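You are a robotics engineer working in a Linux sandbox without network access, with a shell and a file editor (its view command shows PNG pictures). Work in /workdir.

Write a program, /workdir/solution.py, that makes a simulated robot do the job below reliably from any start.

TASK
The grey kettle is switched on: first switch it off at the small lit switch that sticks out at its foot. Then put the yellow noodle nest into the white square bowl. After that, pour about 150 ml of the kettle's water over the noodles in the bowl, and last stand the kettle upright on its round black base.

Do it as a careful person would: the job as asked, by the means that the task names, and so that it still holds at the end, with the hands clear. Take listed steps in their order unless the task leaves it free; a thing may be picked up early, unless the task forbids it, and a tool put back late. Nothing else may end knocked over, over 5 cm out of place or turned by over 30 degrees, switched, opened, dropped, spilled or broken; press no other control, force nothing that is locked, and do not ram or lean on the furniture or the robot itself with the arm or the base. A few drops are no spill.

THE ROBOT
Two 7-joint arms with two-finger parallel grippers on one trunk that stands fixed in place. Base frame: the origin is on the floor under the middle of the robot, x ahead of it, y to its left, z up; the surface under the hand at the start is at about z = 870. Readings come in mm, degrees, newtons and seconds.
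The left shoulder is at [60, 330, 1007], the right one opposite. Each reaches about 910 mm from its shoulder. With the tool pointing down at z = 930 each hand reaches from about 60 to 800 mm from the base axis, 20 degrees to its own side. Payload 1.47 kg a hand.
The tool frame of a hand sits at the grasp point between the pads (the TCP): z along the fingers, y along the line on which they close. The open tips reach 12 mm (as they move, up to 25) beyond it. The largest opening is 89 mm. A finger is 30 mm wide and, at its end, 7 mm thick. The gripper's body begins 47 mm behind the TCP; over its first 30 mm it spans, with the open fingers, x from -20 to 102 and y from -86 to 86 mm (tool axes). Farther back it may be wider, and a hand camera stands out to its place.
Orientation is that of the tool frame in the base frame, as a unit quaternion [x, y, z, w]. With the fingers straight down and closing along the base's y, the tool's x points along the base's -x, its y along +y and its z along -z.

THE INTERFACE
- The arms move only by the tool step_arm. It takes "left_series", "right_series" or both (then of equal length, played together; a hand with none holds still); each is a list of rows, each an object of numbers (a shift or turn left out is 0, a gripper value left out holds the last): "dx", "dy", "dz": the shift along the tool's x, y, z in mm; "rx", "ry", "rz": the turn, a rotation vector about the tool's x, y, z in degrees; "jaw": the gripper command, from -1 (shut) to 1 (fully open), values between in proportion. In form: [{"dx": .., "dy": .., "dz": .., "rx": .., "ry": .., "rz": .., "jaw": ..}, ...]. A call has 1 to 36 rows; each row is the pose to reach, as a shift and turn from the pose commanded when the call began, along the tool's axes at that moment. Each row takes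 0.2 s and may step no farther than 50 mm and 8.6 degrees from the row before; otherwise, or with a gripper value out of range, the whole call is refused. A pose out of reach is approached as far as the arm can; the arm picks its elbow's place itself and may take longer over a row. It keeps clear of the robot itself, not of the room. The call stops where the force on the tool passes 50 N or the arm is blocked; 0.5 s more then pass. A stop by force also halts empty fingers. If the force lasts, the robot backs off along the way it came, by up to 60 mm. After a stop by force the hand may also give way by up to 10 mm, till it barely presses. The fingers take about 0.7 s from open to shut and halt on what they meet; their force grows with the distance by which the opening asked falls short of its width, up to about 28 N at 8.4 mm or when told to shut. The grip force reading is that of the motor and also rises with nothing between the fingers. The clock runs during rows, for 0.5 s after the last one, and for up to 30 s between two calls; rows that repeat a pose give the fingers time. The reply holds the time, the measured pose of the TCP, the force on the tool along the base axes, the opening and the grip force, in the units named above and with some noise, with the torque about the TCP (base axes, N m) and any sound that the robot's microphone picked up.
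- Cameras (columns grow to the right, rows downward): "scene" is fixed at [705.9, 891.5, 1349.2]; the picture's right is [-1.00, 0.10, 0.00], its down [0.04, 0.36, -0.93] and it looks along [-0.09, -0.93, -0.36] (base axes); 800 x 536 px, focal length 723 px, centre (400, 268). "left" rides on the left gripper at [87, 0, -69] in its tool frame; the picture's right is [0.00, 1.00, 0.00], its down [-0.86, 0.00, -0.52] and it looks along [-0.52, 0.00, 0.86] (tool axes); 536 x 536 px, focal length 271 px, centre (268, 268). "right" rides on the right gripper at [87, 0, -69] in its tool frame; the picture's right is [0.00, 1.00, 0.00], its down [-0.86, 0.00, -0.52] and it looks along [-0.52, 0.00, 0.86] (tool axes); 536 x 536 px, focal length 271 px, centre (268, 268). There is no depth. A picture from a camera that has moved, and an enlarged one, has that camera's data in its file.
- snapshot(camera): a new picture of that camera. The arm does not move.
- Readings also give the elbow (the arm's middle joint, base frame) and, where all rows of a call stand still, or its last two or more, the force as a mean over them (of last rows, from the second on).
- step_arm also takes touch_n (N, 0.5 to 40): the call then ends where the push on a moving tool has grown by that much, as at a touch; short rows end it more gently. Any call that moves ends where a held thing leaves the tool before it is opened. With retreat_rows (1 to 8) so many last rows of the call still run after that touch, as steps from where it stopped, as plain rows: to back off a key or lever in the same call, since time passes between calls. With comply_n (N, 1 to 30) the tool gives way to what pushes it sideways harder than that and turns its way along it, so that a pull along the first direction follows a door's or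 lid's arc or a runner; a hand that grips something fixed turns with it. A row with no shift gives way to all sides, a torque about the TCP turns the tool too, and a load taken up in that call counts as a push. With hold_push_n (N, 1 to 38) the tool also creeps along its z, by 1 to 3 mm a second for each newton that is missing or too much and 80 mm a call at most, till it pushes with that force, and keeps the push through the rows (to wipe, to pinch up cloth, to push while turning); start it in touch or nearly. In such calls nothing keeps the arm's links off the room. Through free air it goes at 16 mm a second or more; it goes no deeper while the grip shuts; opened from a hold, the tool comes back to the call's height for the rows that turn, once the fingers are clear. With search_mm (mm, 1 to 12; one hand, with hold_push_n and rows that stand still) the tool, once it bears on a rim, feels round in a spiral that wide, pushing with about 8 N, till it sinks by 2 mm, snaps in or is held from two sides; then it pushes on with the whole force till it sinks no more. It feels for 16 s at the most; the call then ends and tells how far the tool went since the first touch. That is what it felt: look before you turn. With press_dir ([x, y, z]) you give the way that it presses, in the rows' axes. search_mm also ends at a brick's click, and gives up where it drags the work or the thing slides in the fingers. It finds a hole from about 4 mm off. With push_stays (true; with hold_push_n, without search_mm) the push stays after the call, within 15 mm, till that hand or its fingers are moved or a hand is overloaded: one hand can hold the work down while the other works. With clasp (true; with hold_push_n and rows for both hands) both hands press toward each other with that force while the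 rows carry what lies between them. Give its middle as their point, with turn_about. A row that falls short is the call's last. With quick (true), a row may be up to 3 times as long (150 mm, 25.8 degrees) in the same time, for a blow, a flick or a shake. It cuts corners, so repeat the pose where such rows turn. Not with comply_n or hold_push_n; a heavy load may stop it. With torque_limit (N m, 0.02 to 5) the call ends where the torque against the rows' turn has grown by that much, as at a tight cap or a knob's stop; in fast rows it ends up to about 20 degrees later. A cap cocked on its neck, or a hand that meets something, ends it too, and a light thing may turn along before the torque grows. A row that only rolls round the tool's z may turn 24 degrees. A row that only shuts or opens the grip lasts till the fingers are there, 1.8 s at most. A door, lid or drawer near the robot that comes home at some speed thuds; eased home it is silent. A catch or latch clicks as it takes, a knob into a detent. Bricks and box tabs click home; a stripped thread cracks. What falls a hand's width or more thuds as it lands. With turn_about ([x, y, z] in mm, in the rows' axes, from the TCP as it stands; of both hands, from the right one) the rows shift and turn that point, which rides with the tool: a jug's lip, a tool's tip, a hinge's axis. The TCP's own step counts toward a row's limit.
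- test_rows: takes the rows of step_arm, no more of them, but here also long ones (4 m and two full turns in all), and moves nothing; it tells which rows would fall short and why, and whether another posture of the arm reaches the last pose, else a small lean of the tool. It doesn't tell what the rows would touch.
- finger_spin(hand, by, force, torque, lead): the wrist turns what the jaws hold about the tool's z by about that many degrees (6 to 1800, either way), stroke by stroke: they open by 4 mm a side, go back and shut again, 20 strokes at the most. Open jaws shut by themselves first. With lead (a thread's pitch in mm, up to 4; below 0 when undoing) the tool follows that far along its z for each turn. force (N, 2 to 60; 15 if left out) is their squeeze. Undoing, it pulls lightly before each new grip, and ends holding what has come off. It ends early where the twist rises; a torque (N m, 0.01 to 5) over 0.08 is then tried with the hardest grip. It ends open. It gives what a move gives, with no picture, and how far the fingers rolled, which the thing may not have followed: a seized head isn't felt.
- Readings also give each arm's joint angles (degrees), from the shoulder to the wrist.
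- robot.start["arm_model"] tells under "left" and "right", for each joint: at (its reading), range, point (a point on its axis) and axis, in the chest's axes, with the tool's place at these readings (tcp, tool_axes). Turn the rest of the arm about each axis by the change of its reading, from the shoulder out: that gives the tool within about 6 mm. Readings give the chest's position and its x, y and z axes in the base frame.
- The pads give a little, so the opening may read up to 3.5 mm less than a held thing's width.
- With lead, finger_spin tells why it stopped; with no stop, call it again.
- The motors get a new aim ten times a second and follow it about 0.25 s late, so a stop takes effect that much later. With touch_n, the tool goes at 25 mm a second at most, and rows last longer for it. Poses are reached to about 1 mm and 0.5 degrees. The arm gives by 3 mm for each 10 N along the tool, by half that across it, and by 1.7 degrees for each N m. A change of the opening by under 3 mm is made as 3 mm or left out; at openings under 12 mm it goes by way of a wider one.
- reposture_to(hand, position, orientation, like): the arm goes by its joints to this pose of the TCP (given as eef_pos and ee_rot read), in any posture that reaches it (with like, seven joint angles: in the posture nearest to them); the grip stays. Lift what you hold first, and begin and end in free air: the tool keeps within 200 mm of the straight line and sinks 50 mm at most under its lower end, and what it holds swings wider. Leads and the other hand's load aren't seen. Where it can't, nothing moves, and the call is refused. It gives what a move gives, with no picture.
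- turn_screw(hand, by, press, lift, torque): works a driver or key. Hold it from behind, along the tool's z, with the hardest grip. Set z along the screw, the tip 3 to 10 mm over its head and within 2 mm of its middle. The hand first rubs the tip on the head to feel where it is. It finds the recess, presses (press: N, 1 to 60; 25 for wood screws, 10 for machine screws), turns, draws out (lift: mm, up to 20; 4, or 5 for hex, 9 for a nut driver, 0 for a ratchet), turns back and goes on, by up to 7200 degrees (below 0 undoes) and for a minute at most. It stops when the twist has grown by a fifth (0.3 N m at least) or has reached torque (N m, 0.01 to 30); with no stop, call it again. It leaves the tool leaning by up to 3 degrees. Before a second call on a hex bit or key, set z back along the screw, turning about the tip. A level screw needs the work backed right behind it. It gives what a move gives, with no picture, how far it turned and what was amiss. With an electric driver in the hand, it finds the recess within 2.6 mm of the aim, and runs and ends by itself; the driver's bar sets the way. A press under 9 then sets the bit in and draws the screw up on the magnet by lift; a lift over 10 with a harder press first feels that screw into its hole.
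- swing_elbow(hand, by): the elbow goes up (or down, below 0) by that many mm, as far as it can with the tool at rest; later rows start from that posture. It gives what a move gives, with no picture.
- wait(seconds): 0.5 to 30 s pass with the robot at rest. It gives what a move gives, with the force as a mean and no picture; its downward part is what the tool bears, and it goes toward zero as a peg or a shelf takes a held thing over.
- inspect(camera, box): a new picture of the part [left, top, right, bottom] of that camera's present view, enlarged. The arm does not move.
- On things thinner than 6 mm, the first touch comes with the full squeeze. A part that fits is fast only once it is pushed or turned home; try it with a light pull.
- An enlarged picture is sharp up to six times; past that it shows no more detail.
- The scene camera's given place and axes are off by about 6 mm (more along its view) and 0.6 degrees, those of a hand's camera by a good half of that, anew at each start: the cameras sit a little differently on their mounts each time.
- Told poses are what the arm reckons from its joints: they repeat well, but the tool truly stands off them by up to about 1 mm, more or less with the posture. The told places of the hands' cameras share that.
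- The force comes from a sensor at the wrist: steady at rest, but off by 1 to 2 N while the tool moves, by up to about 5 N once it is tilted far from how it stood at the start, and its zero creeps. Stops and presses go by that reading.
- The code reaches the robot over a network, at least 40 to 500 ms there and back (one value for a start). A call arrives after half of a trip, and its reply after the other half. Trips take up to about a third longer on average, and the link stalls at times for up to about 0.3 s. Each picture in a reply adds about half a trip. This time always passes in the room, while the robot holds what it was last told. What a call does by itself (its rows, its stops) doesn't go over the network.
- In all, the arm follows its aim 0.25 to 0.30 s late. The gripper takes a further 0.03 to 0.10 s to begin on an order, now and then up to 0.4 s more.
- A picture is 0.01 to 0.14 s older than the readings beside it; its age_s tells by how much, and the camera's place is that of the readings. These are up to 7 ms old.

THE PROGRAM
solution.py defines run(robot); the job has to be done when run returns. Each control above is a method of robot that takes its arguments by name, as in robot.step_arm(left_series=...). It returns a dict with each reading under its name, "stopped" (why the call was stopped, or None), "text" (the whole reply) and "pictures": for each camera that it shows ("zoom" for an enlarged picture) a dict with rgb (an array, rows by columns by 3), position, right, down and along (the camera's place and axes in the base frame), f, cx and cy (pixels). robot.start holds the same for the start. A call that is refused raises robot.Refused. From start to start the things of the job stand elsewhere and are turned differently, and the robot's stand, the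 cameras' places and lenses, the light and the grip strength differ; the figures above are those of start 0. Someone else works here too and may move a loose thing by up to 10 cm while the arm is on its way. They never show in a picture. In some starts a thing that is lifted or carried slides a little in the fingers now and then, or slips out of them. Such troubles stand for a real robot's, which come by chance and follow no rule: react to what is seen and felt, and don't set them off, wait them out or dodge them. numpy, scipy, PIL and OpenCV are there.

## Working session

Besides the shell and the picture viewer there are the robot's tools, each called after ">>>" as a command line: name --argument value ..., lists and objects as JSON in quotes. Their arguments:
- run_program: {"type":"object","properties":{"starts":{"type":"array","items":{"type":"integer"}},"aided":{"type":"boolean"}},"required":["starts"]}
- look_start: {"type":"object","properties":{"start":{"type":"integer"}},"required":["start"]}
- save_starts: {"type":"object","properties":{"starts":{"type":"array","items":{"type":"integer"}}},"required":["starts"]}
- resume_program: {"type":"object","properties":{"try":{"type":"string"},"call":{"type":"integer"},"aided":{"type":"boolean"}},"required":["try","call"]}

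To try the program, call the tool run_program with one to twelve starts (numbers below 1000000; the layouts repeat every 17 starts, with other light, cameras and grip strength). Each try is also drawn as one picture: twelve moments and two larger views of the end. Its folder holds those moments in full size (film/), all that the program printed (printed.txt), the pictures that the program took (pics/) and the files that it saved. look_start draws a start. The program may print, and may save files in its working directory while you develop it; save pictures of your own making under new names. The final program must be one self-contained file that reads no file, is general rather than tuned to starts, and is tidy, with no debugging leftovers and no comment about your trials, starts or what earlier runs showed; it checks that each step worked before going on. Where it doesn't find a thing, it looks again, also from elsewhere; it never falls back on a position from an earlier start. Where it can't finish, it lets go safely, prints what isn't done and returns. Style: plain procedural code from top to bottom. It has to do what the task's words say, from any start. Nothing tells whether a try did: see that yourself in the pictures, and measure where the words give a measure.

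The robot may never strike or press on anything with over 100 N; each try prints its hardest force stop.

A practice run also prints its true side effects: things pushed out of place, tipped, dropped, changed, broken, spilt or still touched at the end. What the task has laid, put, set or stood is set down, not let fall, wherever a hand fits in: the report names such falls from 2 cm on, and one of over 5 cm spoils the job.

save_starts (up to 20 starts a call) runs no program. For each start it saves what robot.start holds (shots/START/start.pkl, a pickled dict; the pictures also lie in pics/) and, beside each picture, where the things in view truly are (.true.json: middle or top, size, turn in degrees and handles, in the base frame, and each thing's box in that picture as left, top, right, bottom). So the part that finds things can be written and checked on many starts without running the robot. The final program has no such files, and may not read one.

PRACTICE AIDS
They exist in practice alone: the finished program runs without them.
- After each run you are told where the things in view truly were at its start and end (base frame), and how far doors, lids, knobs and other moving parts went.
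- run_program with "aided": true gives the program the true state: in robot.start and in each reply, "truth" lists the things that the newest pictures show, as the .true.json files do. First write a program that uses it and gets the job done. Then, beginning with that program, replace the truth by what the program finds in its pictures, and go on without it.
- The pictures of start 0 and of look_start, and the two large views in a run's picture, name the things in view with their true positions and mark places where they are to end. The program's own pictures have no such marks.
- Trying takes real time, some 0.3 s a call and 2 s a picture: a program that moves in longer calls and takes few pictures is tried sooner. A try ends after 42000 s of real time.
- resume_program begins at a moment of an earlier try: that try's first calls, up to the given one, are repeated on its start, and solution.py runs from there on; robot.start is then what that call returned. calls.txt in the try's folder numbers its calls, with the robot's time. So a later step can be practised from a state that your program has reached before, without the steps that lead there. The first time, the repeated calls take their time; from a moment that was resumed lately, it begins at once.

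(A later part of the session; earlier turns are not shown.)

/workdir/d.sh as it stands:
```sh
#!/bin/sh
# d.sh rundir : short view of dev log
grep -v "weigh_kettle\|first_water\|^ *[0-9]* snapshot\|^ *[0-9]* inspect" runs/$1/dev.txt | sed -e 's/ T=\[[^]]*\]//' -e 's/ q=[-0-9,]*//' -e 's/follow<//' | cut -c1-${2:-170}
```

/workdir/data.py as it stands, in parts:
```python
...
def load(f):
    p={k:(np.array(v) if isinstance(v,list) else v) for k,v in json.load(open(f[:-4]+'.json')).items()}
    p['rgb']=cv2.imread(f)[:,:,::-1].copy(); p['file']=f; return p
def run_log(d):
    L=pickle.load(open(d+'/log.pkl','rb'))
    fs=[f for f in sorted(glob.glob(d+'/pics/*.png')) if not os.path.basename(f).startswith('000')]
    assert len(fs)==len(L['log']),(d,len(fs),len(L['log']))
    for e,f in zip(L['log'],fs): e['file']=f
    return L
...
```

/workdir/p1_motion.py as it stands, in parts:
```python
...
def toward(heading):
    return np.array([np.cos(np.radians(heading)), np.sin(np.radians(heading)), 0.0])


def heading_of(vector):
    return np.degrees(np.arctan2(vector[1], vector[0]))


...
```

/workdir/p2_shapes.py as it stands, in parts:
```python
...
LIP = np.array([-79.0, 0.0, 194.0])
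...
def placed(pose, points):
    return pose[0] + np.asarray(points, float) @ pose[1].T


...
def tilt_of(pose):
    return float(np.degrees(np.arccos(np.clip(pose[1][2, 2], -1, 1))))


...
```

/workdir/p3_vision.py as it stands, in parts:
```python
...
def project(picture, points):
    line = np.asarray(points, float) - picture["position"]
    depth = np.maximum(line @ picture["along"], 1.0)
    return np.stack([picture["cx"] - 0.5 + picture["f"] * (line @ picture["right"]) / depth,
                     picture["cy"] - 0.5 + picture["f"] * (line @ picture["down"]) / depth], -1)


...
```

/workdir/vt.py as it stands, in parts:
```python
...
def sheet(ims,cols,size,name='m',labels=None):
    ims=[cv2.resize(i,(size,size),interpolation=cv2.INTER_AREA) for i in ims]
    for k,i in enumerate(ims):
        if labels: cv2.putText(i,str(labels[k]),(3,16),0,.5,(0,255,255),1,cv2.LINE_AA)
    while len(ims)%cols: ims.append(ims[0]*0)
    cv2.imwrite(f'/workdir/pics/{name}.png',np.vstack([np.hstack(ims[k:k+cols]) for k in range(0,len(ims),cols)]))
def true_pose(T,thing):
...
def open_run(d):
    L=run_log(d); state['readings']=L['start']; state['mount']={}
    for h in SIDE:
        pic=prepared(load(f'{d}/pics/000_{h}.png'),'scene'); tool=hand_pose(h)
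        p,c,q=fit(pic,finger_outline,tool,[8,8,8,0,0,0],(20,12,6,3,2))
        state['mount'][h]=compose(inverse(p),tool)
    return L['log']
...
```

```bash
cd /workdir; ./d.sh 022_start17 215 | sed -n '42,400p' | sed -e 's/stops so far: 1//' -e 's/ gap=23.2\/28//' | cut -c1-190
```

```text
      SPOT bowl True [600. -61.] err [-1.6  1.7 -0.8] 0.66/0.13 0.64/0.78* 0.57/0.59 0.33/0.46
 31  71.2 [92] move<travel l p=[ 638.9   79.6 1110.6] F=[ 0.2 -0.1 -0.7] gap=61.6/7
      ~ noodle nest [ 638.   80. 1096.    0.    1.] -7.0
 32  72.8 [94] swing<travel<hover l p=[ 568.9  -38.9 1109.6] F=[-0.1  0.1 -0.9] gap=61.2/6
      ~ noodle nest [ 568.  -39. 1094.    0.    0.] 1.0
 33  74.6 [96] move<travel l p=[ 601.   -61.2 1033.9] F=[ 0.3 -0.1 -0.5] gap=61.2/6
      ~ noodle nest [ 600.  -61. 1018.    0.    0.] 0.0
      SPOT bowl True [601. -63.] err [-0.9  0.2 -0.4] 0.68/0.94*
 35  77.1 [102] move<enter_bowl l p=[600.8 -62.8 981.5] F=[ 0.3 -0.3 -0.4] gap=61.2/6
      ~ noodle nest [600. -63. 966.   0.   0.] 1.0
      SPOT bowl True [601. -63.] err [-1.2  0.4 -0.1] 0.56/0.89*
 37  79.4 [105] move<enter_bowl l p=[600.6 -63.  968.2] F=[ 0.1 -0.3 -0.6] gap=61.2/6
      ~ noodle nest [600. -63. 953.   0.   0.] 1.0
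 38  83.0 [109] feel<enter_bowl l p=[601.2 -62.2 905.9] F=[ 0.3  0.1 -0.4] gap=61.2/6
      ~ noodle nest [600. -62. 890.   0.   0.] 1.0
 39  85.1 [112] set_gap<nest_into_bowl l p=[601.3 -62.5 907. ] F=[ 1.2 -0.6  1.7] gap=66.3/0
 40  87.7 [114] move<rise_clear l p=[ 600.8  -62.2 1032.6] F=[ 0.  -0.3 -0.2] gap=66.9/0
      ~ square bowl [600. -63. 904.   0.   0.] 5.0
 41  89.7 [115] set_gap<nest_into_bowl l p=[ 600.8  -62.1 1032.4] F=[-0.  -0.2 -0.2] gap=81.5/0
      SPOT nest True [599. -61.] err [0.1 0.7 0. ] 1.00/1.00*
      SPOT bowl True [600. -63.] err [-0.4  0.1 -0.5] 1.00/0.95*
 44  93.0 [119] move<park l p=[ 569.4  -39.3 1109.6] F=[ 0.1 -0.1 -0.7] gap=81.5/0
 45  95.8 [121] swing<park<nest_into_bowl l p=[ 399.8  370.1 1169. ] F=[-0.1 -0.3 -1.1] gap=81.5/0
 46  98.6 [124] swing<travel<go_to_view r p=[ 640.2 -116.  1130.3] F=[ 0.1 -0.6 -0.5] gap=42.4/0
      SPOT kettle True [906. -55.] err [-3.7 -2.1  0.3] 1.00/0.77*
 48 103.2 [130] swing<travel<watch l p=[ 671.5  166.4 1212.5] F=[ 0.5 -0.9 -0.3] gap=82.1/0
 49 105.2 [131] swing<travel<face_handle r p=[ 732.5 -184.7 1109.5] F=[ 0.7 -0.3 -0.2] gap=42.4/0
 50 106.8 [133] move<travel r p=[ 755.1 -178.8 1064.1] F=[ 0.7 -0.5 -0.3] gap=46.4/0
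      SPOT kettle True [907. -56.] err [-2.7 -3.1  0.3] 0.86/0.72*
 52 109.3 [135] move<take_kettle r p=[ 835.4 -179.7 1014.1] F=[ 0.  -0.7 -0.4] gap=46.4/0
      SPOT kettle True [907. -55.] err [-2.5 -2.5 -0.1] 0.61/0.59* 0.00/0.00 0.00/0.00 0.63/0.40
 54 112.1 [139] move<take_kettle r p=[ 860.2 -179.4 1014. ] F=[ 0.1 -0.2 -0.7] gap=46.4/0
 55 115.0 [141] feel<take_kettle r p=[ 904.7 -178.8 1014.2] F=[ 0.2 -0.4 -0.5] gap=46.4/0
 56 117.2 [144] set_gap<take_kettle r p=[ 904.4 -176.9 1013.9] F=[ 0.2  1.5 -0.3] gap=22.8/28
      ~ kettle switch [ 814. -110.  908.    0.    0.] 
      ~ kettle [910. -86. 984.   0.   0.] -90.0
      ~ kettle lid [ 910.  -58. 1085.   -0.    0.] 
 57 119.7 [149] move<move_kettle r p=[ 905.2 -179.9 1021.9] F=[  1.4  -0.5 -12.9] slip=[-0.4  3.1 -1.1][0.8 0.1 0.3]
 58 122.0 [152] settle<move_kettle r p=[ 903.7 -177.2 1016.2] F=[  0.3   0.  -11.8] slip=[ 0.7  4.1 -2.1][ 0.8 -0.4 -0.1]  stopped in row 4 (right hand): the arm was blocked; the commanded
 59 124.0 [155] weigh<take_kettle<run r p=[ 903.8 -177.1 1016.4] F=[  0.2  -0.2 -11.8] slip=[ 0.6  4.4 -1.8][ 0.9 -0.3 -0.2] 
      GRIP change [-2.3  3.  -2.1] [ 0.7  0.2 -0.5] err [-2.9 -1.4 -0.2] [-0.3  0.5 -0.3]
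      SPOT bowl True [599. -63.] err [-0.8  0.4 -0.5] 0.85/1.00*
 62 135.1 [172] move<move_kettle r p=[ 619.9 -277.4 1118.6] F=[  0.4  -0.4 -13.4] gap=25.3/28 slip=[ 8.3 -4.1 -5.8][-0.6 -3.1  2.1] 
 63 136.5 [174] settle<move_kettle r p=[ 619.9 -279.9 1115.5] F=[  0.1  -0.7 -13.5] gap=25.3/28 slip=[ 9.1 -4.1 -5.7][-0.8 -3.3  1.9] 
      GRIP change [ 6.1 -4.6 -5.8] [-1.1 -4.1  0.8] err [-2.5 -0.8 -0.3] [-0.4 -0.8 -0.9]
      SPOT bowl True [599. -62.] err [-0.8  0.7 -0.7] 0.85/1.00*
 66 145.1 [189] move<move_kettle r p=[ 616.6 -248.  1144.6] F=[  0.3   0.2 -13.5] slip=[-6.3  1.2  7.3][0.7 4.3 1.2] 
 67 146.7 [192] settle<move_kettle r p=[ 617.7 -249.6 1142.9] F=[  0.6  -0.7 -13.5] slip=[-5.5  1.8  7.2][0.5 4.  0.6] 
      GRIP change [-1.   0.3  7. ] [-0.5  0.6  0.1] err [ 5.1 -1.1 -0.6] [-1.1 -3.7 -0.7]
      SPOT bowl True [599. -63.] err [-0.9  0.4 -0.5] 0.85/0.88*
 70 150.3 [198] move<move_kettle r p=[ 616.  -254.6 1140.8] F=[  0.4  -0.2 -13.7] gap=22.8/28 slip=[-5.   0.6 -0.1][0.8 3.4 0.8] 
 71 151.8 [200] settle<move_kettle r p=[ 615.9 -253.7 1139.7] F=[  0.3  -0.3 -14. ] gap=22.8/27 slip=[-5.3  0.4  0.5][0.9 3.8 0.9] 
 73 154.0 [204] pour<run r p=[ 615.4 -251.8 1140.2] F=[  0.1  -0.1 -14.1] gap=22.8/28 slip=[-5.3  1.2  0.4][1.  3.6 0.7] 
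 74 156.0 [207] weigh<pour<run r p=[ 615.4 -251.8 1140.4] F=[  0.3  -0.2 -14. ] gap=22.8/28 slip=[-5.3  1.1  0.8][1.  3.8 0.8] 
DEV 56.0 55.9 1428 0
 75 157.4 [210] pour<run r p=[ 615.9 -248.9 1139.8] F=[  0.5  -0.3 -13.8] gap=22.8/28 slip=[-4.9  1.7  0.1][1.2 3.4 0.7] 
 76 159.4 [212] weigh<pour<run r p=[ 615.9 -249.  1139.9] F=[  0.5  -0.3 -13.9] gap=22.8/28 slip=[-5.1  1.7  0.6][1.2 3.6 0.7] 
DEV 57.0 57.1 1414 0
 77 160.8 [214] pour<run r p=[ 615.  -246.7 1139.9] F=[  0.3   0.  -14.1] gap=22.8/28 slip=[-5.6  1.2  0.8][1.2 3.7 0.7] 
 78 162.8 [217] weigh<pour<run r p=[ 614.9 -247.1 1139.4] F=[  0.3  -0.2 -14.1] gap=22.8/28 slip=[-5.   1.   0.6][1.2 3.8 1. ] 
DEV 58.0 58.0 1437 0
 79 164.2 [221] pour<run r p=[ 614.8 -244.3 1139. ] F=[  0.4  -0.3 -14.3] gap=22.8/28 slip=[-5.3  1.4  0.9][1.3 3.7 0.8] 
 80 166.2 [224] weigh<pour<run r p=[ 614.8 -244.5 1139.1] F=[  0.4  -0.2 -14.3] gap=22.8/28 slip=[-5.2  1.3  0.6][1.3 3.7 0.7] 
DEV 59.0 58.8 1459 0
 81 167.6 [226] pour<run r p=[ 614.6 -242.1 1138.7] F=[  0.3  -0.3 -14.1] gap=22.8/28 slip=[-4.8  0.5  0.3][0.8 3.5 0.7] 
 82 169.6 [229] weigh<pour<run r p=[ 614.6 -242.1 1138.8] F=[  0.3  -0.3 -14. ] gap=22.8/28 slip=[-4.9  0.5  0.3][0.8 3.5 0.7] 
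DEV 60.0 60.2 1430 0
 83 171.0 [231] pour<run r p=[ 614.4 -240.5 1139.2] F=[  0.4  -0.3 -13.8] gap=22.8/28 slip=[-5.8  0.7  0.9][1.  3.7 0.7] 
 84 173.0 [234] weigh<pour<run r p=[ 614.4 -240.4 1139.3] F=[  0.3  -0.3 -13.9] gap=22.8/28 slip=[-5.5  0.8  0.8][1.  3.7 0.7] 
DEV 61.0 61.1 1421 1
 85 174.4 [259] pour<run r p=[ 613.8 -236.9 1138.5] F=[  0.   -0.2 -14.2] gap=22.8/28 slip=[-5.2  1.2  0.5][1.1 3.5 0.9] 
 86 176.4 [289] weigh<pour<run r p=[ 613.8 -236.9 1138.6] F=[  0.2  -0.1 -13.9] gap=22.8/28 slip=[-5.5  1.2  0.7][1.1 3.6 0.9] 
DEV 62.0 62.0 1421 1
 87 177.9 [292] pour<run r p=[ 614.  -234.4 1138.4] F=[  0.2  -0.3 -13.7] gap=22.8/28 slip=[-5.1  1.5  0.5][1.3 3.6 0.7] 
 88 179.8 [294] weigh<pour<run r p=[ 614.  -234.3 1139. ] F=[  0.4  -0.5 -13.9] gap=22.8/28 slip=[-5.7  1.4  1. ][1.2 3.8 0.7] 
DEV 63.0 63.2 1422 1
 89 181.3 [296] pour<run r p=[ 613.5 -232.1 1138.2] F=[  0.5   0.2 -14.1] gap=22.8/28 slip=[-5.5  1.4  0.7][1.2 3.7 0.7] 
 90 183.2 [299] weigh<pour<run r p=[ 613.5 -232.3 1138.3] F=[  0.6   0.1 -13.9] gap=22.8/29 slip=[-5.7  1.4  0.9][1.2 3.7 0.7] 
DEV 64.0 63.7 1419 1
 91 184.7 [302] pour<run r p=[ 613.2 -228.7 1137.8] F=[  0.6  -0.4 -14. ] gap=22.8/28 slip=[-5.3  0.6  0.9][0.9 3.8 0.8] 
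 92 186.6 [305] weigh<pour<run r p=[ 613.2 -228.7 1137.8] F=[  0.6  -0.4 -13.9] gap=22.8/28 slip=[-5.5  0.5  0.8][0.9 3.8 0.8] 
DEV 65.0 65.1 1421 1
 93 188.1 [326] pour<run r p=[ 613.3 -227.3 1136.5] F=[  0.3  -0.1 -13.7] gap=22.8/28 slip=[-5.8  0.5  1.5][1.1 3.9 0.9] 
 94 190.0 [525] weigh<pour<run r p=[ 613.3 -226.9 1136.8] F=[  0.2  -0.3 -13.6] gap=22.8/28 slip=[-5.4  0.7  0.6][1.1 3.6 0.8] 
DEV 66.0 66.0 1382 7
 95 191.5 [660] pour<run r p=[ 612.5 -223.7 1136.5] F=[  0.7  -0.1 -13.8] gap=22.8/27 slip=[-5.4  0.5  0.7][0.7 3.7 0.7] 
 96 193.6 [845] weigh<pour<run r p=[ 612.4 -223.7 1136.5] F=[  0.6  -0.1 -13.8] gap=22.8/28 slip=[-5.6  0.6  0.9][0.8 3.8 0.7] 
DEV 67.0 67.1 1406 2
 97 195.1 [919] pour<run r p=[ 612.  -220.7 1135.1] F=[  0.7  -0.3 -13.9] gap=22.8/28 slip=[-6.1  1.6  1.6][1.3 4.  0.8] 
 98 197.0 [1114] weigh<pour<run r p=[ 612.  -220.8 1135.5] F=[  0.6   0.2 -14.1] gap=22.8/28 slip=[-6.4  1.5  1.3][1.4 4.  1. ] 
DEV 68.0 68.0 1438 0
 99 198.4 [1186] pour<run r p=[ 612.1 -218.1 1134.9] F=[  0.2  -0.2 -14.3] gap=22.8/28 slip=[-5.5  0.9  1.2][0.9 3.8 0.6] 
100 200.4 [1394] weigh<pour<run r p=[ 612.1 -218.2 1135. ] F=[  0.2  -0.2 -14.3] gap=22.8/28 slip=[-5.7  0.9  1.3][0.9 3.8 0.6] 
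DEV 69.0 69.0 1456 0
102 202.6 [1625] pour<run r p=[ 610.9 -214.7 1134.8] F=[  0.6  -0.3 -14.2] gap=22.8/28 slip=[-6.1  1.3  1.3][1.1 3.9 0.7] 
103 204.5 [1844] weigh<pour<run r p=[ 611.8 -214.9 1134.7] F=[  0.3  -0.2 -14.1] gap=22.8/27 slip=[-6.2  1.3  1.5][1.2 3.9 0.9] 
DEV 70.0 70.0 1437 0
105 206.6 [2083] pour<run r p=[ 610.8 -212.1 1134.6] F=[  0.4   0.  -13.9] gap=22.8/28 slip=[-6.   0.7  1.3][0.9 3.8 0.8] 
106 208.6 [2237] weigh<pour<run r p=[ 610.8 -212.3 1134.6] F=[  0.3  -0.  -13.8] gap=22.8/28 slip=[-6.2  0.7  1.4][0.9 3.9 0.8] 
DEV 71.0 71.0 1406 2
108 211.1 [2348] pour<run r p=[ 610.8 -209.4 1135.7] F=[  0.6  -0.6 -13.9] gap=22.8/28 slip=[-6.1  1.8  1.5][1.4 4.  0.9] 
109 213.1 [2563] weigh<pour<run r p=[ 610.6 -209.2 1135.4] F=[  0.3  -0.4 -14.1] gap=22.8/28 slip=[-5.7  0.8  1.9][1.1 3.9 0.7] 
DEV 72.0 72.0 1433 1
111 215.3 [2808] pour<run r p=[ 611.1 -206.1 1137.6] F=[  0.3  -0.2 -14. ] gap=22.8/28 slip=[-5.1  1.1  0.9][0.9 3.5 0.6] 
112 217.3 [3010] weigh<pour<run r p=[ 611.  -206.1 1137.7] F=[  0.3  -0.2 -14.1] gap=22.8/28 slip=[-5.6  0.7  0.9][0.8 3.8 0.7] 
DEV 73.0 73.1 1440 0
114 219.6 [3233] pour<run r p=[ 610.3 -203.2 1138.3] F=[  0.5  -0.5 -14.3] gap=22.8/28 slip=[-5.9  1.5  1.7][1.1 4.  0.5] 
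115 221.5 [3428] weigh<pour<run r p=[ 610.3 -203.1 1138.5] F=[  0.3  -0.4 -14.3] gap=22.8/28 slip=[-5.9  1.   1.6][1.  3.8 0.7] 
DEV 74.0 73.8 1455 0
117 223.8 [3653] pour<run r p=[ 610.4 -200.  1141.2] F=[  0.5   0.  -14.3] gap=22.8/28 slip=[-6.1  1.3  1.7][1.2 4.  0.6] 
118 225.7 [3870] weigh<pour<run r p=[ 610.4 -200.1 1141.2] F=[  0.4  -0.1 -14.3] gap=22.8/28 slip=[-6.1  1.3  1.8][1.2 4.  0.6] 
DEV 75.0 75.1 1463 0
120 228.0 [4025] pour<run r p=[ 609.4 -196.6 1142.1] F=[  0.1  -0.3 -14.1] gap=22.8/28 slip=[-6.   1.1  1.4][1.  3.8 0.7] 
121 229.9 [4242] weigh<pour<run r p=[ 609.4 -196.6 1142.1] F=[  0.1  -0.1 -14.2] gap=22.8/28 slip=[-5.7  1.2  1.5][1.  3.8 0.7] 
DEV 76.0 76.1 1448 1
123 232.1 [4517] pour<run r p=[ 609.3 -193.9 1144.3] F=[  0.3  -0.2 -14.1] gap=22.8/28 slip=[-5.9  1.4  1.8][1.2 4.  0.6] 
124 234.0 [4858] weigh<pour<run r p=[ 609.2 -193.8 1144.4] F=[  0.2  -0.1 -14.1] gap=22.8/28 slip=[-5.9  1.5  1.7][1.2 4.  0.6] 
DEV 77.0 76.8 1441 1
126 236.2 [5219] pour<run r p=[ 608.6 -189.8 1145.7] F=[  0.3  -0.1 -14.1] gap=22.8/28 slip=[-5.9  1.4  1.4][1.4 3.9 0.9] 
127 238.1 [5611] weigh<pour<run r p=[ 608.6 -190.2 1145.6] F=[  0.2  -0.3 -14.1] gap=22.8/28 slip=[-6.2  1.7  2.1][1.5 4.  0.9] 
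      ~ noodle nest [609. -64. 899.   0.   7.] 21.0
      ~ noodle nest [599. -72. 891.   0.   5.] 7.0
DEV 78.0 78.2 1432 2
129 240.3 [6054] pour<run r p=[ 608.8 -187.7 1147.1] F=[  0.3  -0.1 -14.2] gap=22.8/28 slip=[-6.1  0.9  1.6][1.1 4.  0.5] 
      ~ noodle nest [592. -54. 907.   0.  90.] 39.0
130 242.2 [6408] weigh<pour<run r p=[ 608.8 -187.8 1147.1] F=[  0.3  -0.2 -14.2] gap=22.8/28 slip=[-6.2  0.8  1.8][1.2 4.  0.6] 
DEV 79.0 79.1 1443 1
132 244.4 [6802] pour<run r p=[ 608.2 -183.4 1149. ] F=[  0.3  -0.3 -13.6] gap=22.8/28 slip=[-6.5  1.2  2. ][1.3 4.1 0.8] 
133 246.4 [7136] weigh<pour<run r p=[ 608.2 -183.5 1149.3] F=[  0.3  -0.3 -13.6] gap=22.8/28 slip=[-6.   1.6  1.7][1.2 3.9 0.5] 
DEV 80.0 79.8 1388 18
135 248.7 [7497] pour<run r p=[ 607.2 -180.4 1149.7] F=[  0.3  -0.6 -14.3] gap=22.8/27 slip=[-6.2  1.5  2.1][1.3 4.1 0.7] 
136 250.7 [7813] weigh<pour<run r p=[ 607.5 -180.5 1150.2] F=[  0.2  -0.1 -13.6] gap=22.8/28 slip=[-6.3  1.5  2.1][1.1 4.  0.6] 
DEV 81.0 81.3 1387 57
138 252.8 [8168] pour<run r p=[ 607.4 -176.9 1151.2] F=[  0.4  -0.1 -13.6] gap=22.8/28 slip=[-6.5  1.4  2. ][1.1 4.1 0.7] 
139 254.8 [8487] weigh<pour<run r p=[ 607.5 -177.2 1151.6] F=[  0.5  -0.2 -13.5] gap=22.8/28 slip=[-6.4  1.3  2.3][1.1 4.1 0.6] 
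DEV 82.0 81.8 1373 73
141 257.7 [8848] pour<run r p=[ 606.6 -174.  1152.2] F=[  0.5   0.  -13.5] gap=22.8/27 slip=[-6.1  0.8  2.1][0.8 4.1 0.4] 
142 259.7 [9009] weigh<pour<run r p=[ 606.9 -174.5 1152. ] F=[  0.4   0.1 -13.3] gap=22.8/28 slip=[-6.3  1.7  2.4][1.1 4.  0.5] 
DEV 83.0 83.1 1355 97
144 262.1 [9174] pour<run r p=[ 606.  -170.4 1154.4] F=[  0.1  -0.1 -12.8] gap=22.8/27 slip=[-6.2  1.7  2.1][1.2 4.  0.7] 
145 264.0 [9282] weigh<pour<run r p=[ 606.  -170.3 1154.5] F=[  0.2  -0.1 -12.6] gap=22.8/28 slip=[-6.6  1.6  2.4][1.2 4.2 0.6] 
DEV 84.0 84.0 1284 120
147 266.1 [9379] pour<run r p=[ 606.5 -166.8 1155.8] F=[  0.3  -0.3 -12.7] gap=22.8/28 slip=[-6.5  1.   2.4][1.1 4.2 0.6] 
148 268.1 [9462] weigh<pour<run r p=[ 606.5 -166.9 1155.9] F=[  0.3  -0.2 -12.7] gap=22.8/28 slip=[-6.3  1.1  2.5][1.1 4.1 0.6] 
      ~ noodle nest [590. -55. 907.   0.  90.] 39.0
DEV 85.0 84.7 1291 134
150 270.3 [9554] pour<run r p=[ 606.  -163.9 1156. ] F=[  0.1   0.1 -12.5] gap=22.8/28 slip=[-6.2  1.1  2.4][1.1 4.2 0.9] 
151 272.3 [9632] weigh<pour<run r p=[ 606.  -163.9 1156.1] F=[  0.1   0.  -12.4] gap=22.8/28 slip=[-6.4  1.2  2.6][1.4 4.3 1. ] 
DEV 86.0 86.1 1265 160
153 275.9 [9772] pour<run<run r p=[ 606.  -163.9 1156.2] F=[  0.1   0.  -12.3] gap=22.8/28 slip=[-6.5  1.2  2.6][1.4 4.3 1. ] 
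      ~ noodle nest [593. -53. 907.   0.  90.] 39.0
155 279.9 [9880] move<move_kettle r p=[ 614.9 -254.  1139.7] F=[  0.2   0.5 -11.9] gap=22.8/28 slip=[-5.7  1.3  1.4][1.  4.  0.4] 
      ~ noodle nest [606. -73. 907.   0.   0.] 23.0
156 281.4 [9883] settle<move_kettle r p=[ 615.8 -254.5 1140.1] F=[  0.6  -0.3 -11.9] gap=22.8/28 slip=[-6.   0.8  1.1][0.9 3.9 0.5] 
      GRIP change [-12.1   3.3   4.1] [ 1.3  5.4 -0. ] err [-6.3  2.5  2.5] [ 0.5  1.5 -0.5]
158 289.8 [9899] move<move_kettle r p=[ 620.  -282.3 1115.5] F=[  0.3  -0.3 -11.6] slip=[ 9.3 -1.2 -4.3][-0.3 -2.   0.3] 
159 291.2 [9903] settle<move_kettle r p=[ 618.3 -282.5 1115. ] F=[  0.6  -0.4 -11.1] slip=[ 9.7 -0.9 -4. ][-0.1 -2.   0.2] 
      SPOT base True [910. -52.] err [-0.4 -0.   0. ] 1.00/0.93*
162 300.2 [9918] move<move_kettle r p=[ 887.3 -185.5 1090.9] F=[  0.5  -0.2 -11.4] gap=23.2/27 slip=[10.1 -1.  -4.9][-0.1 -2.2  0.4] 
163 301.6 [9920] settle<move_kettle r p=[ 887.6 -184.2 1088.8] F=[  0.4  -0.5 -11.4] slip=[10.  -1.1 -4.6][-0.  -2.   0.4] 
      GRIP change [ 8.3 -2.9 -4.9] [-0.4 -2.2  0.2] err [-2.1 -1.8 -0.2] [-0.3 -0.1 -0.1]
      SPOT base True [910. -52.] err [-0.3 -0.3  0. ] 0.61/0.89*
166 306.2 [9930] move<move_kettle r p=[ 905.7 -176.4 1045.9] F=[  0.1  -0.4 -11.6] slip=[1.8 1.9 0.2][ 0.2  0.1 -0.1] 
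167 307.6 [9933] settle<move_kettle r p=[ 905.8 -175.7 1043.8] F=[  0.7  -0.6 -11. ] slip=[2.3 1.7 0.2][ 0.2  0.  -0.1] 
      GRIP change [-0.2  0.   0.4] [ 0.1  0.1 -0.4] err [-2.7 -1.8  0. ] [-0.1  0.2 -0.3]
      SPOT base True [910. -52.] err [-0.4 -0.2  0. ] 0.51/0.86*
170 310.7 [9940] move<move_kettle r p=[ 907.6 -176.2 1031.1] F=[  0.7  -0.3 -11.2] slip=[ 2.4  1.4 -0.3][ 0.1 -0.2  0.3] 
171 312.3 [9942] settle<move_kettle r p=[ 906.8 -176.2 1030.1] F=[  0.5  -0.4 -11.2] gap=23.2/29 slip=[ 2.3  1.8 -0.2][ 0.1 -0.1  0.1] 
      GRIP change [-0.1  0.1 -0.2] [-0.2 -0.  -0. ] err [-2.4 -1.8 -0.3] [-0.4  0.  -0.2]
      SPOT base True [910. -52.] err [-0.5 -0.2  0. ] 0.49/0.89*
174 317.7 [9952] feel<set_kettle_down r p=[ 905.8 -176.9 1015.3] F=[ 2.  -0.3 -4.8] slip=[ 2.3  0.7 -0.1][-0.2 -0.7  0.6]  stopped in row 13 (right hand): the force on the tool changed by 
175 321.0 [9956] set_gap<leave_handle r p=[ 905.1 -178.4 1013. ] F=[ 0.7 -0.4 -1. ] gap=45.6/0 
      ~ kettle lid [ 912.  -58. 1085.   -0.    0.] 
176 324.9 [9959] move<leave_handle r p=[ 757.1 -167.8 1063. ] F=[ 1.  -0.5 -0.7] gap=45.6/0 
      SPOT kettle True [909. -51.] err [-2.2  3.1 -0.2] 1.00/0.70*
178 329.3 [9966] swing<park<run l p=[ 400.1  370.8 1169.8] F=[-0.1 -0.5 -1.2] gap=81.5/0 
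179 331.0 [9967] move<park r p=[ 733.7 -173.4 1110.3] F=[ 0.7 -0.6 -0.8] gap=45.6/0 
180 334.2 [9970] swing<park<run r p=[ 400.2 -369.6 1170.1] F=[ 0.1 -0.2 -0.3] gap=45.6/0 
```

View /workdir/runs/022_start17/film.png

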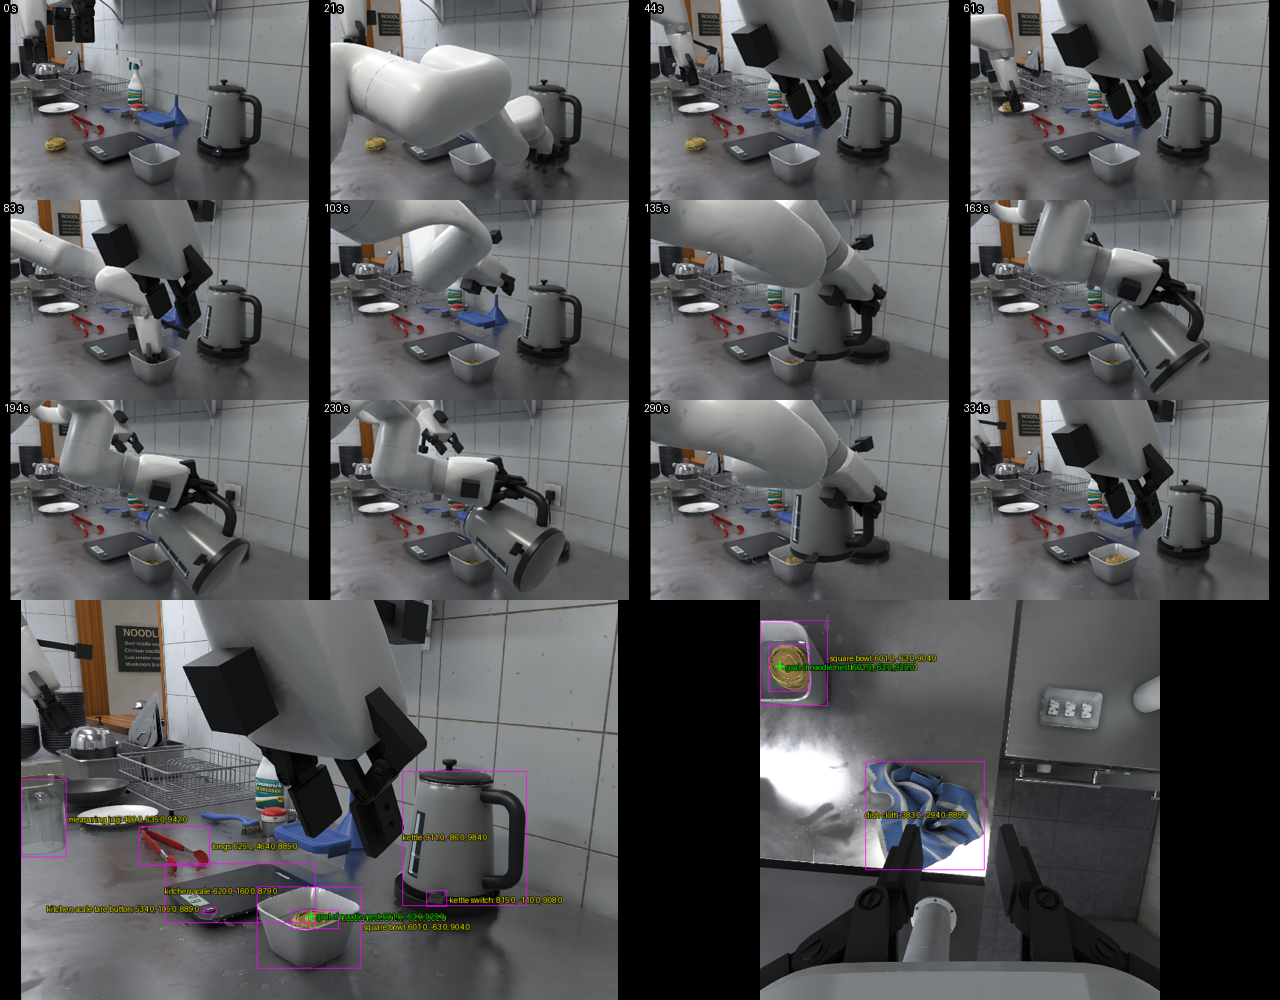

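```bash
cd /workdir; cat data.py; cat > w1.py <<'E'
exec(open('vt.py').read())
d='runs/'+sys.argv[1]
L=open_run(d)
W=[e for e in L if 'water_in_bowl' in e['who']]
ims=[];lab=[]
for e in W:
    im=cv2.imread(e['file']); T=e['T']
    ims.append(im); lab.append(f"{T['kettle']['tilt']:.0f} n{T['noodle nest']['centre'][2]:.0f}/{T['noodle nest']['tilt']:.0f}")
print(len(W), ims[0].shape)
sheet(ims[-16:],4,400,'m',lab[-16:])
E
python3 w1.py 022_start17
```

```text
import pickle,glob,json,cv2,numpy as np,os
from scipy.spatial.transform import Rotation
def load(f):
    p={k:(np.array(v) if isinstance(v,list) else v) for k,v in json.load(open(f[:-4]+'.json')).items()}
    p['rgb']=cv2.imread(f)[:,:,::-1].copy(); p['file']=f; return p
def run_log(d):
    L=pickle.load(open(d+'/log.pkl','rb'))
    fs=[f for f in sorted(glob.glob(d+'/pics/*.png')) if not os.path.basename(f).startswith('000')]
    assert len(fs)==len(L['log']),(d,len(fs),len(L['log']))
    for e,f in zip(L['log'],fs): e['file']=f
    return L
def hp(r,h): return np.array(r[h+'_eef_pos']),Rotation.from_quat(r[h+'_ee_rot']).as_matrix()
21 (536, 536, 3)
```

View /workdir/pics/m.png

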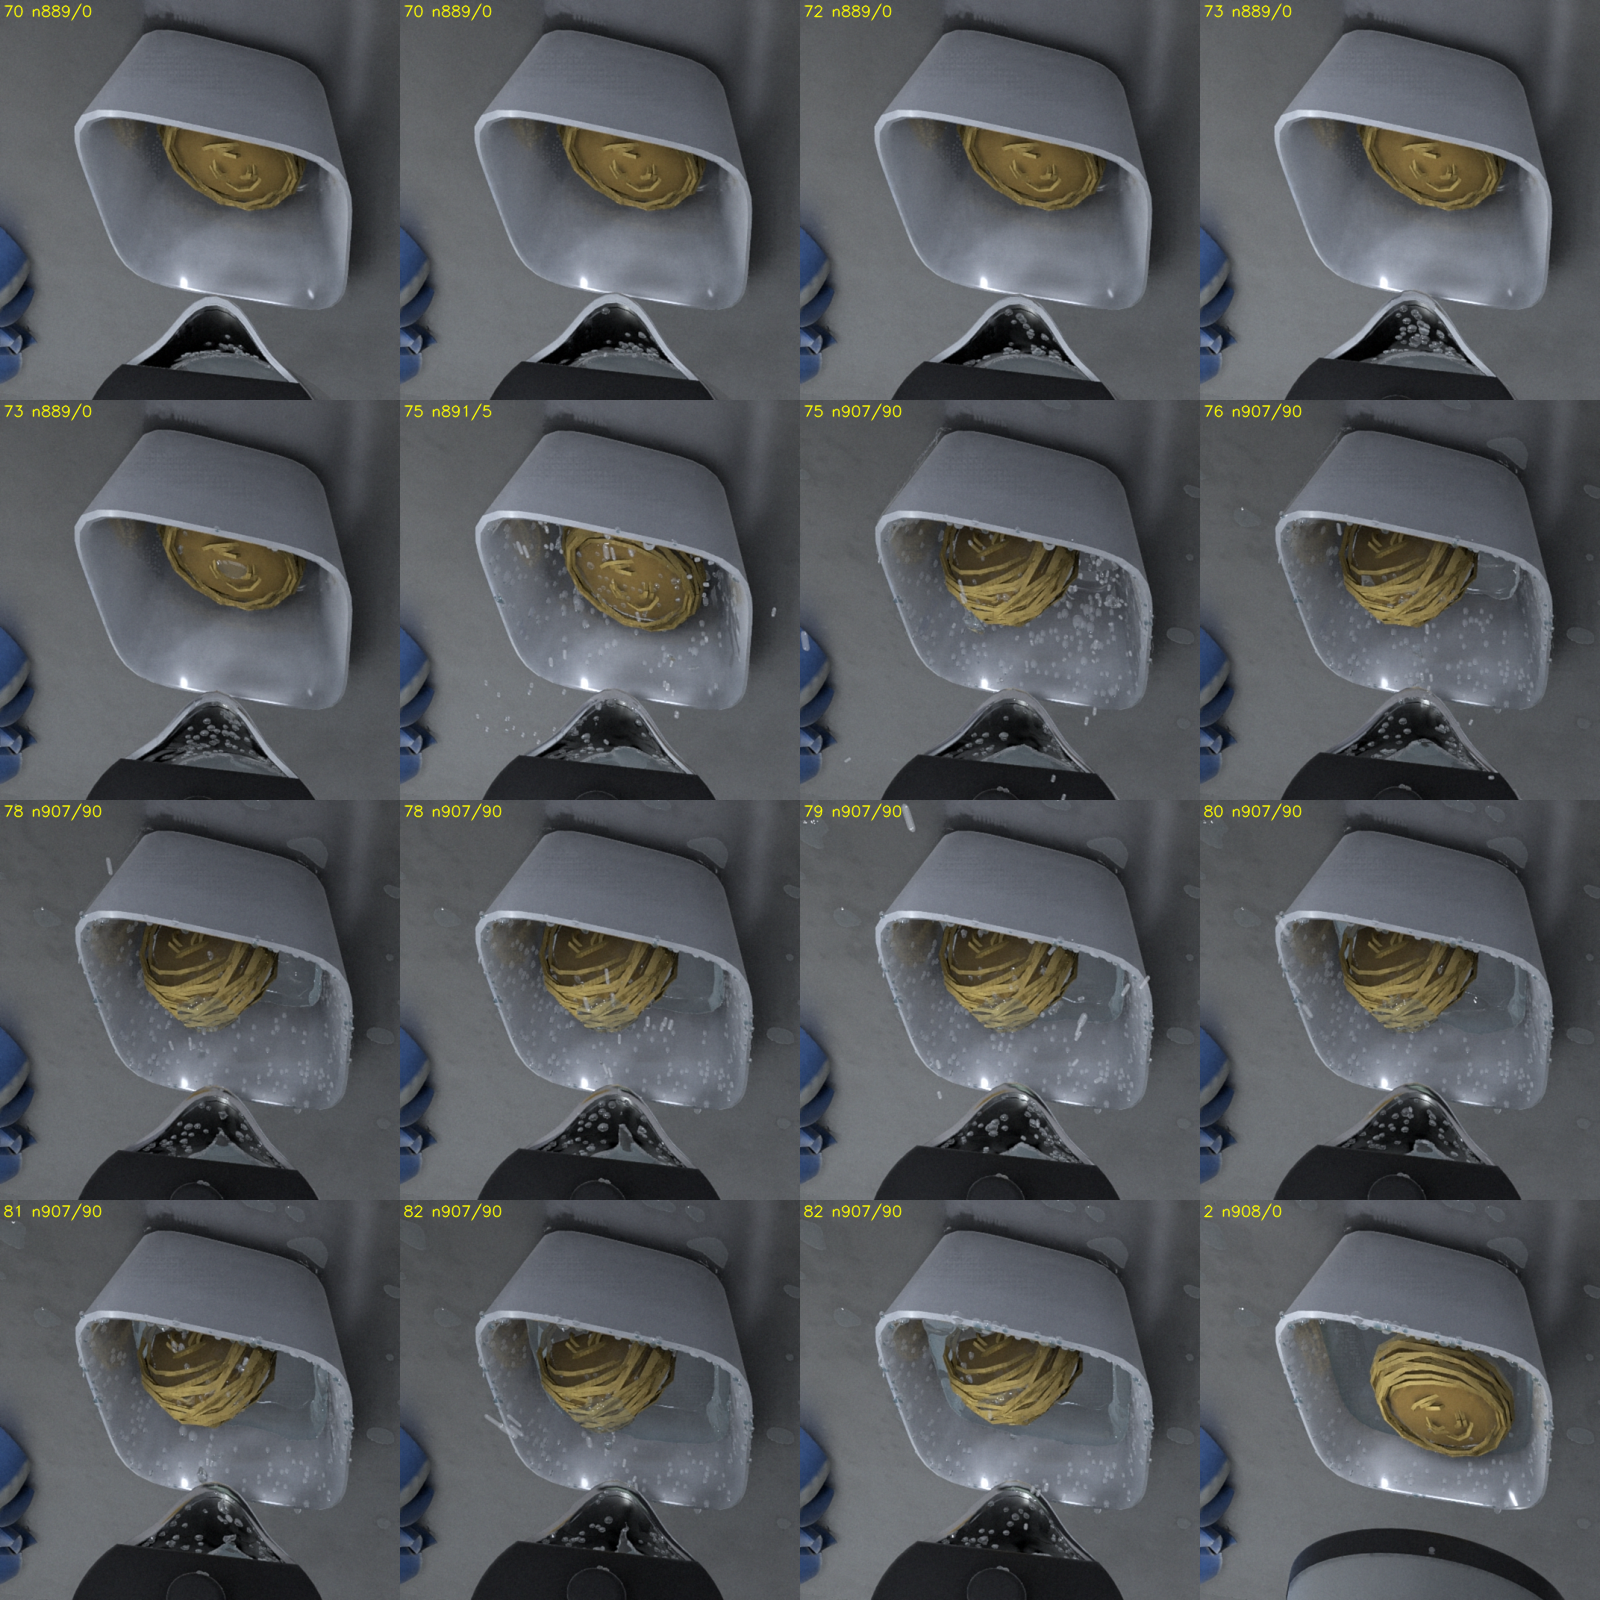

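```bash
cd /workdir; cat > w2.py <<'E'
exec(open('vt.py').read())
for s in sys.argv[2:]:
    d=f'runs/{sys.argv[1]}_start{s}'
    L=run_log(d)['log']
    W=[e for e in L if 'water_in_bowl' in e['who']]
    print('==',s)
    out=[]
    for e in W[1:]:
        T=e['T']; k=true_pose(T,'kettle'); b=true_pose(T,'bowl'); lip=placed(k,LIP)-b[0]
        h=heading_of(k[1][:,1])-90
        n=T['noodle nest']
        out.append((round(tilt_of(k),1),lip@toward(h),lip@toward(h+90),lip[2]-69,n['centre'][2],n['tilt']))
    o=np.array(out); m=o[(o[:,0]>72)]
    print(' lip along/side/over rim',m[:,1:4].mean(0), 'rel bowl heading',round((h-heading_of(b[1][:,0]))%90), 'min over rim',m[:,3].min().round(1))
    print(' ',' '.join(f"{a[0]:.1f}:{a[4]:.0f}/{a[5]:.0f}" for a in o if a[0]>70 or a[0]<20))
E
python3 w2.py 022 17 18 21 22 23 24 27 31 32 33 46; for s in 17 18 21 22 23 24 27 31 32 33 46; do echo $s $(grep DEV runs/022_start$s/dev.txt | awk '{printf "%s ", $4}' | cut -c1-400) "->" $(grep DEV runs/022_start$s/dev.txt | tail -1); done
```

```text
== 17
 lip along/side/over rim [ 8.3 -5.6 27.7] rel bowl heading 1 min over rim 25.5
  71.0:889/0 72.4:889/0 72.7:889/0 74.1:891/5 75.0:907/90 75.9:907/90 77.3:907/90 77.7:907/90 79.2:907/90 79.8:907/90 80.5:907/90 81.9:907/90 81.9:907/90 1.9:908/0
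== 18
 lip along/side/over rim [ 6.8 -3.  20.1] rel bowl heading 21 min over rim 17.6
  70.7:889/0 71.6:889/0 72.6:889/0 73.5:889/0 74.2:894/12 75.8:889/0 76.4:889/0 77.5:889/0 78.3:896/4 79.7:898/5 80.5:901/2 81.6:904/1 81.5:906/1 0.5:906/0
== 21
 lip along/side/over rim [ 9.9 -1.8 21. ] rel bowl heading 78 min over rim 19.1
  70.8:889/0 71.1:889/0 72.4:889/0 73.3:889/0 74.3:889/0 75.1:889/0 76.2:889/0 77.5:889/1 78.4:895/3 79.4:898/2 79.9:901/3 81.2:905/1 82.2:906/1 82.2:908/1 2.1:909/0
== 22
 lip along/side/over rim [11.1 -3.1 22.4] rel bowl heading 57 min over rim 20.7
  71.1:889/0 71.7:889/0 72.9:889/0 73.6:889/0 75.1:891/2 75.9:889/0 76.8:889/0 78.0:894/11 78.7:896/1 79.8:899/3 80.7:902/2 81.8:906/1 81.6:906/2 2.6:907/0
== 23
 lip along/side/over rim [21.8 -2.7 17.9] rel bowl heading 14 min over rim 16.2
  71.1:889/0 72.0:889/0 73.1:889/0 74.2:893/10 75.2:898/149 76.3:898/149 77.2:898/149 78.0:894/179 79.1:898/180 79.9:901/178 81.2:903/179 81.2:905/179 3.1:905/180
== 24
 lip along/side/over rim [19.8 -4.8 21.6] rel bowl heading 25 min over rim 19.9
  70.5:889/0 70.9:889/0 72.2:889/0 73.2:889/0 74.3:889/1 74.9:889/0 75.9:889/0 77.0:889/0 77.8:894/0 79.2:896/3 80.0:899/2 80.9:902/1 80.9:904/1 1.4:905/0
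== 27
 lip along/side/over rim [17.7 -0.7 12.7] rel bowl heading 64 min over rim 10.7
  73.3:896/16 74.3:892/4 75.6:889/180 76.4:889/180 77.4:889/180 78.5:893/178 79.2:897/179 80.1:900/178 81.7:904/178 81.7:905/178 3.0:906/180
== 31
 lip along/side/over rim [ 6.  -1.3 19.6] rel bowl heading 18 min over rim 17.0
  71.1:889/0 71.7:889/0 72.6:889/0 73.7:889/0 74.4:889/0 75.5:890/3 76.5:889/0 77.8:889/0 78.7:895/2 79.9:899/4 80.8:902/4 81.3:905/0 81.3:905/0 2.3:907/0
== 32
 lip along/side/over rim [25.9 -3.3 18.7] rel bowl heading 78 min over rim 16.6
  70.4:889/0 71.4:889/0 71.8:889/0 73.2:890/2 73.8:893/9 75.2:889/0 76.2:889/0 76.6:889/0 78.2:895/9 78.9:898/4 79.9:901/2 81.0:904/1 82.1:906/1 82.1:907/1 1.6:908/0
== 33
 lip along/side/over rim [-6.4  2.8 21.3] rel bowl heading 37 min over rim 18.1
  70.5:889/0 71.6:889/0 72.6:889/0 73.4:892/5 74.4:889/180 75.4:889/180 76.4:889/180 77.4:889/180 78.3:893/179 79.5:897/178 80.6:901/177 81.2:903/178 82.4:907/179 82.4:908/178 1.7:909/180
== 46
 lip along/side/over rim [20.1 -2.1 23.4] rel bowl heading 10 min over rim 21.3
  70.8:889/0 71.7:889/0 72.2:889/0 73.7:889/0 74.4:889/0 75.4:889/0 76.6:889/0 77.5:889/0 78.8:896/1 79.8:899/0 80.4:902/1 81.7:904/1 81.8:906/0 1.0:907/0
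17 1428 1414 1437 1459 1430 1421 1421 1422 1419 1421 1382 1406 1438 1456 1437 1406 1433 1440 1455 1463 1448 1441 1432 1443 1388 1387 1373 1355 1284 1291 1265 -> DEV 86.0 86.1 1265 160
18 1312 1303 1316 1307 1324 1308 1306 1320 1302 1294 1301 1307 1296 1290 1298 1296 1293 1301 1292 1272 1272 1266 1241 1208 1177 1154 1130 -> DEV 82.0 82.1 1130 138
21 1161 1149 1141 1141 1150 1126 1140 1160 1150 1147 1154 1150 1136 1136 1120 1135 1144 1128 1131 1148 1118 1100 1062 1068 1058 1019 1008 957 -> DEV 83.0 83.2 957 156
22 1328 1313 1320 1314 1327 1313 1315 1306 1310 1303 1298 1322 1304 1315 1307 1304 1314 1312 1318 1287 1301 1298 1278 1251 1227 1216 1191 1168 1152 -> DEV 84.0 83.8 1152 141
23 1306 1328 1331 1327 1304 1334 1303 1319 1304 1317 1297 1318 1311 1311 1319 1313 1329 1329 1278 1267 1248 1217 1207 1166 -> DEV 79.0 79.2 1166 143
24 1288 1308 1313 1296 1315 1268 1307 1321 1278 1290 1295 1318 1299 1301 1310 1299 1282 1302 1288 1273 1306 1306 1254 1270 1249 1199 1203 1191 1137 -> DEV 84.0 84.0 1137 136
27 1359 1339 1341 1372 1361 1350 1341 1347 1353 1340 1316 1334 1328 1328 1315 1297 1275 1259 1271 1231 1207 1190 -> DEV 77.0 77.4 1190 136
31 1275 1299 1288 1275 1277 1269 1267 1286 1282 1264 1281 1283 1261 1284 1286 1271 1286 1270 1265 1265 1282 1260 1219 1200 1173 1175 1140 1129 -> DEV 83.0 82.8 1129 142
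32 1312 1304 1333 1322 1341 1318 1327 1328 1335 1329 1327 1302 1317 1325 1294 1343 1301 1324 1293 1308 1284 1279 1249 1205 1219 1168 1117 -> DEV 82.0 82.0 1117 152
33 1080 1075 1044 1060 1074 1049 1064 1049 1028 1046 1048 1050 1032 1045 1045 1009 1021 1038 1029 1007 1019 1015 975 966 933 910 872 849 833 -> DEV 84.0 84.0 833 154
46 1239 1252 1257 1272 1238 1261 1252 1231 1253 1256 1250 1271 1253 1263 1267 1235 1238 1279 1283 1296 1262 1270 1254 1225 1202 1152 1189 1128 1098 -> DEV 84.0 84.1 1098 153
```

```bash
cd /workdir; cat > w3.py <<'E'
exec(open('vt.py').read())
ims=[];lab=[]
for s in sys.argv[2:]:
    d=f'runs/{sys.argv[1]}_start{s}'
    L=run_log(d)['log']
    a=[e for e in L if e['camera']=='left' and 'watch_for' in e['who'] and 'bring_over_bowl' in e['who']][-1]
    b=[e for e in L if e['camera']=='left' and 'return_kettle' in e['who'][1:2]+e['who'][:3]][-1]
    A,B=[cv2.GaussianBlur(cv2.imread(e['file']).astype(np.float32),(0,0),.8) for e in (a,b)]
    D=np.log(B+10)-np.log(A+10); D-=np.median(D,axis=(0,1))
    pic=load(b['file']); c=project({k:np.array(pic[k],float) for k in("position","right","down","along","f","cx","cy")},true_pose(b['T'],'bowl')[0])
    im=np.clip(128+D*500,0,255).astype(np.uint8)
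    ims.append(cv2.getRectSubPix(im,(260,260),tuple(map(float,c)))[::-1,::-1]); lab.append(s)
sheet(ims,4,400,'m',lab)
E
python3 w3.py 022 17 18 21 22 23 24 27 31 32 33 46
```

```text
(no output)
```

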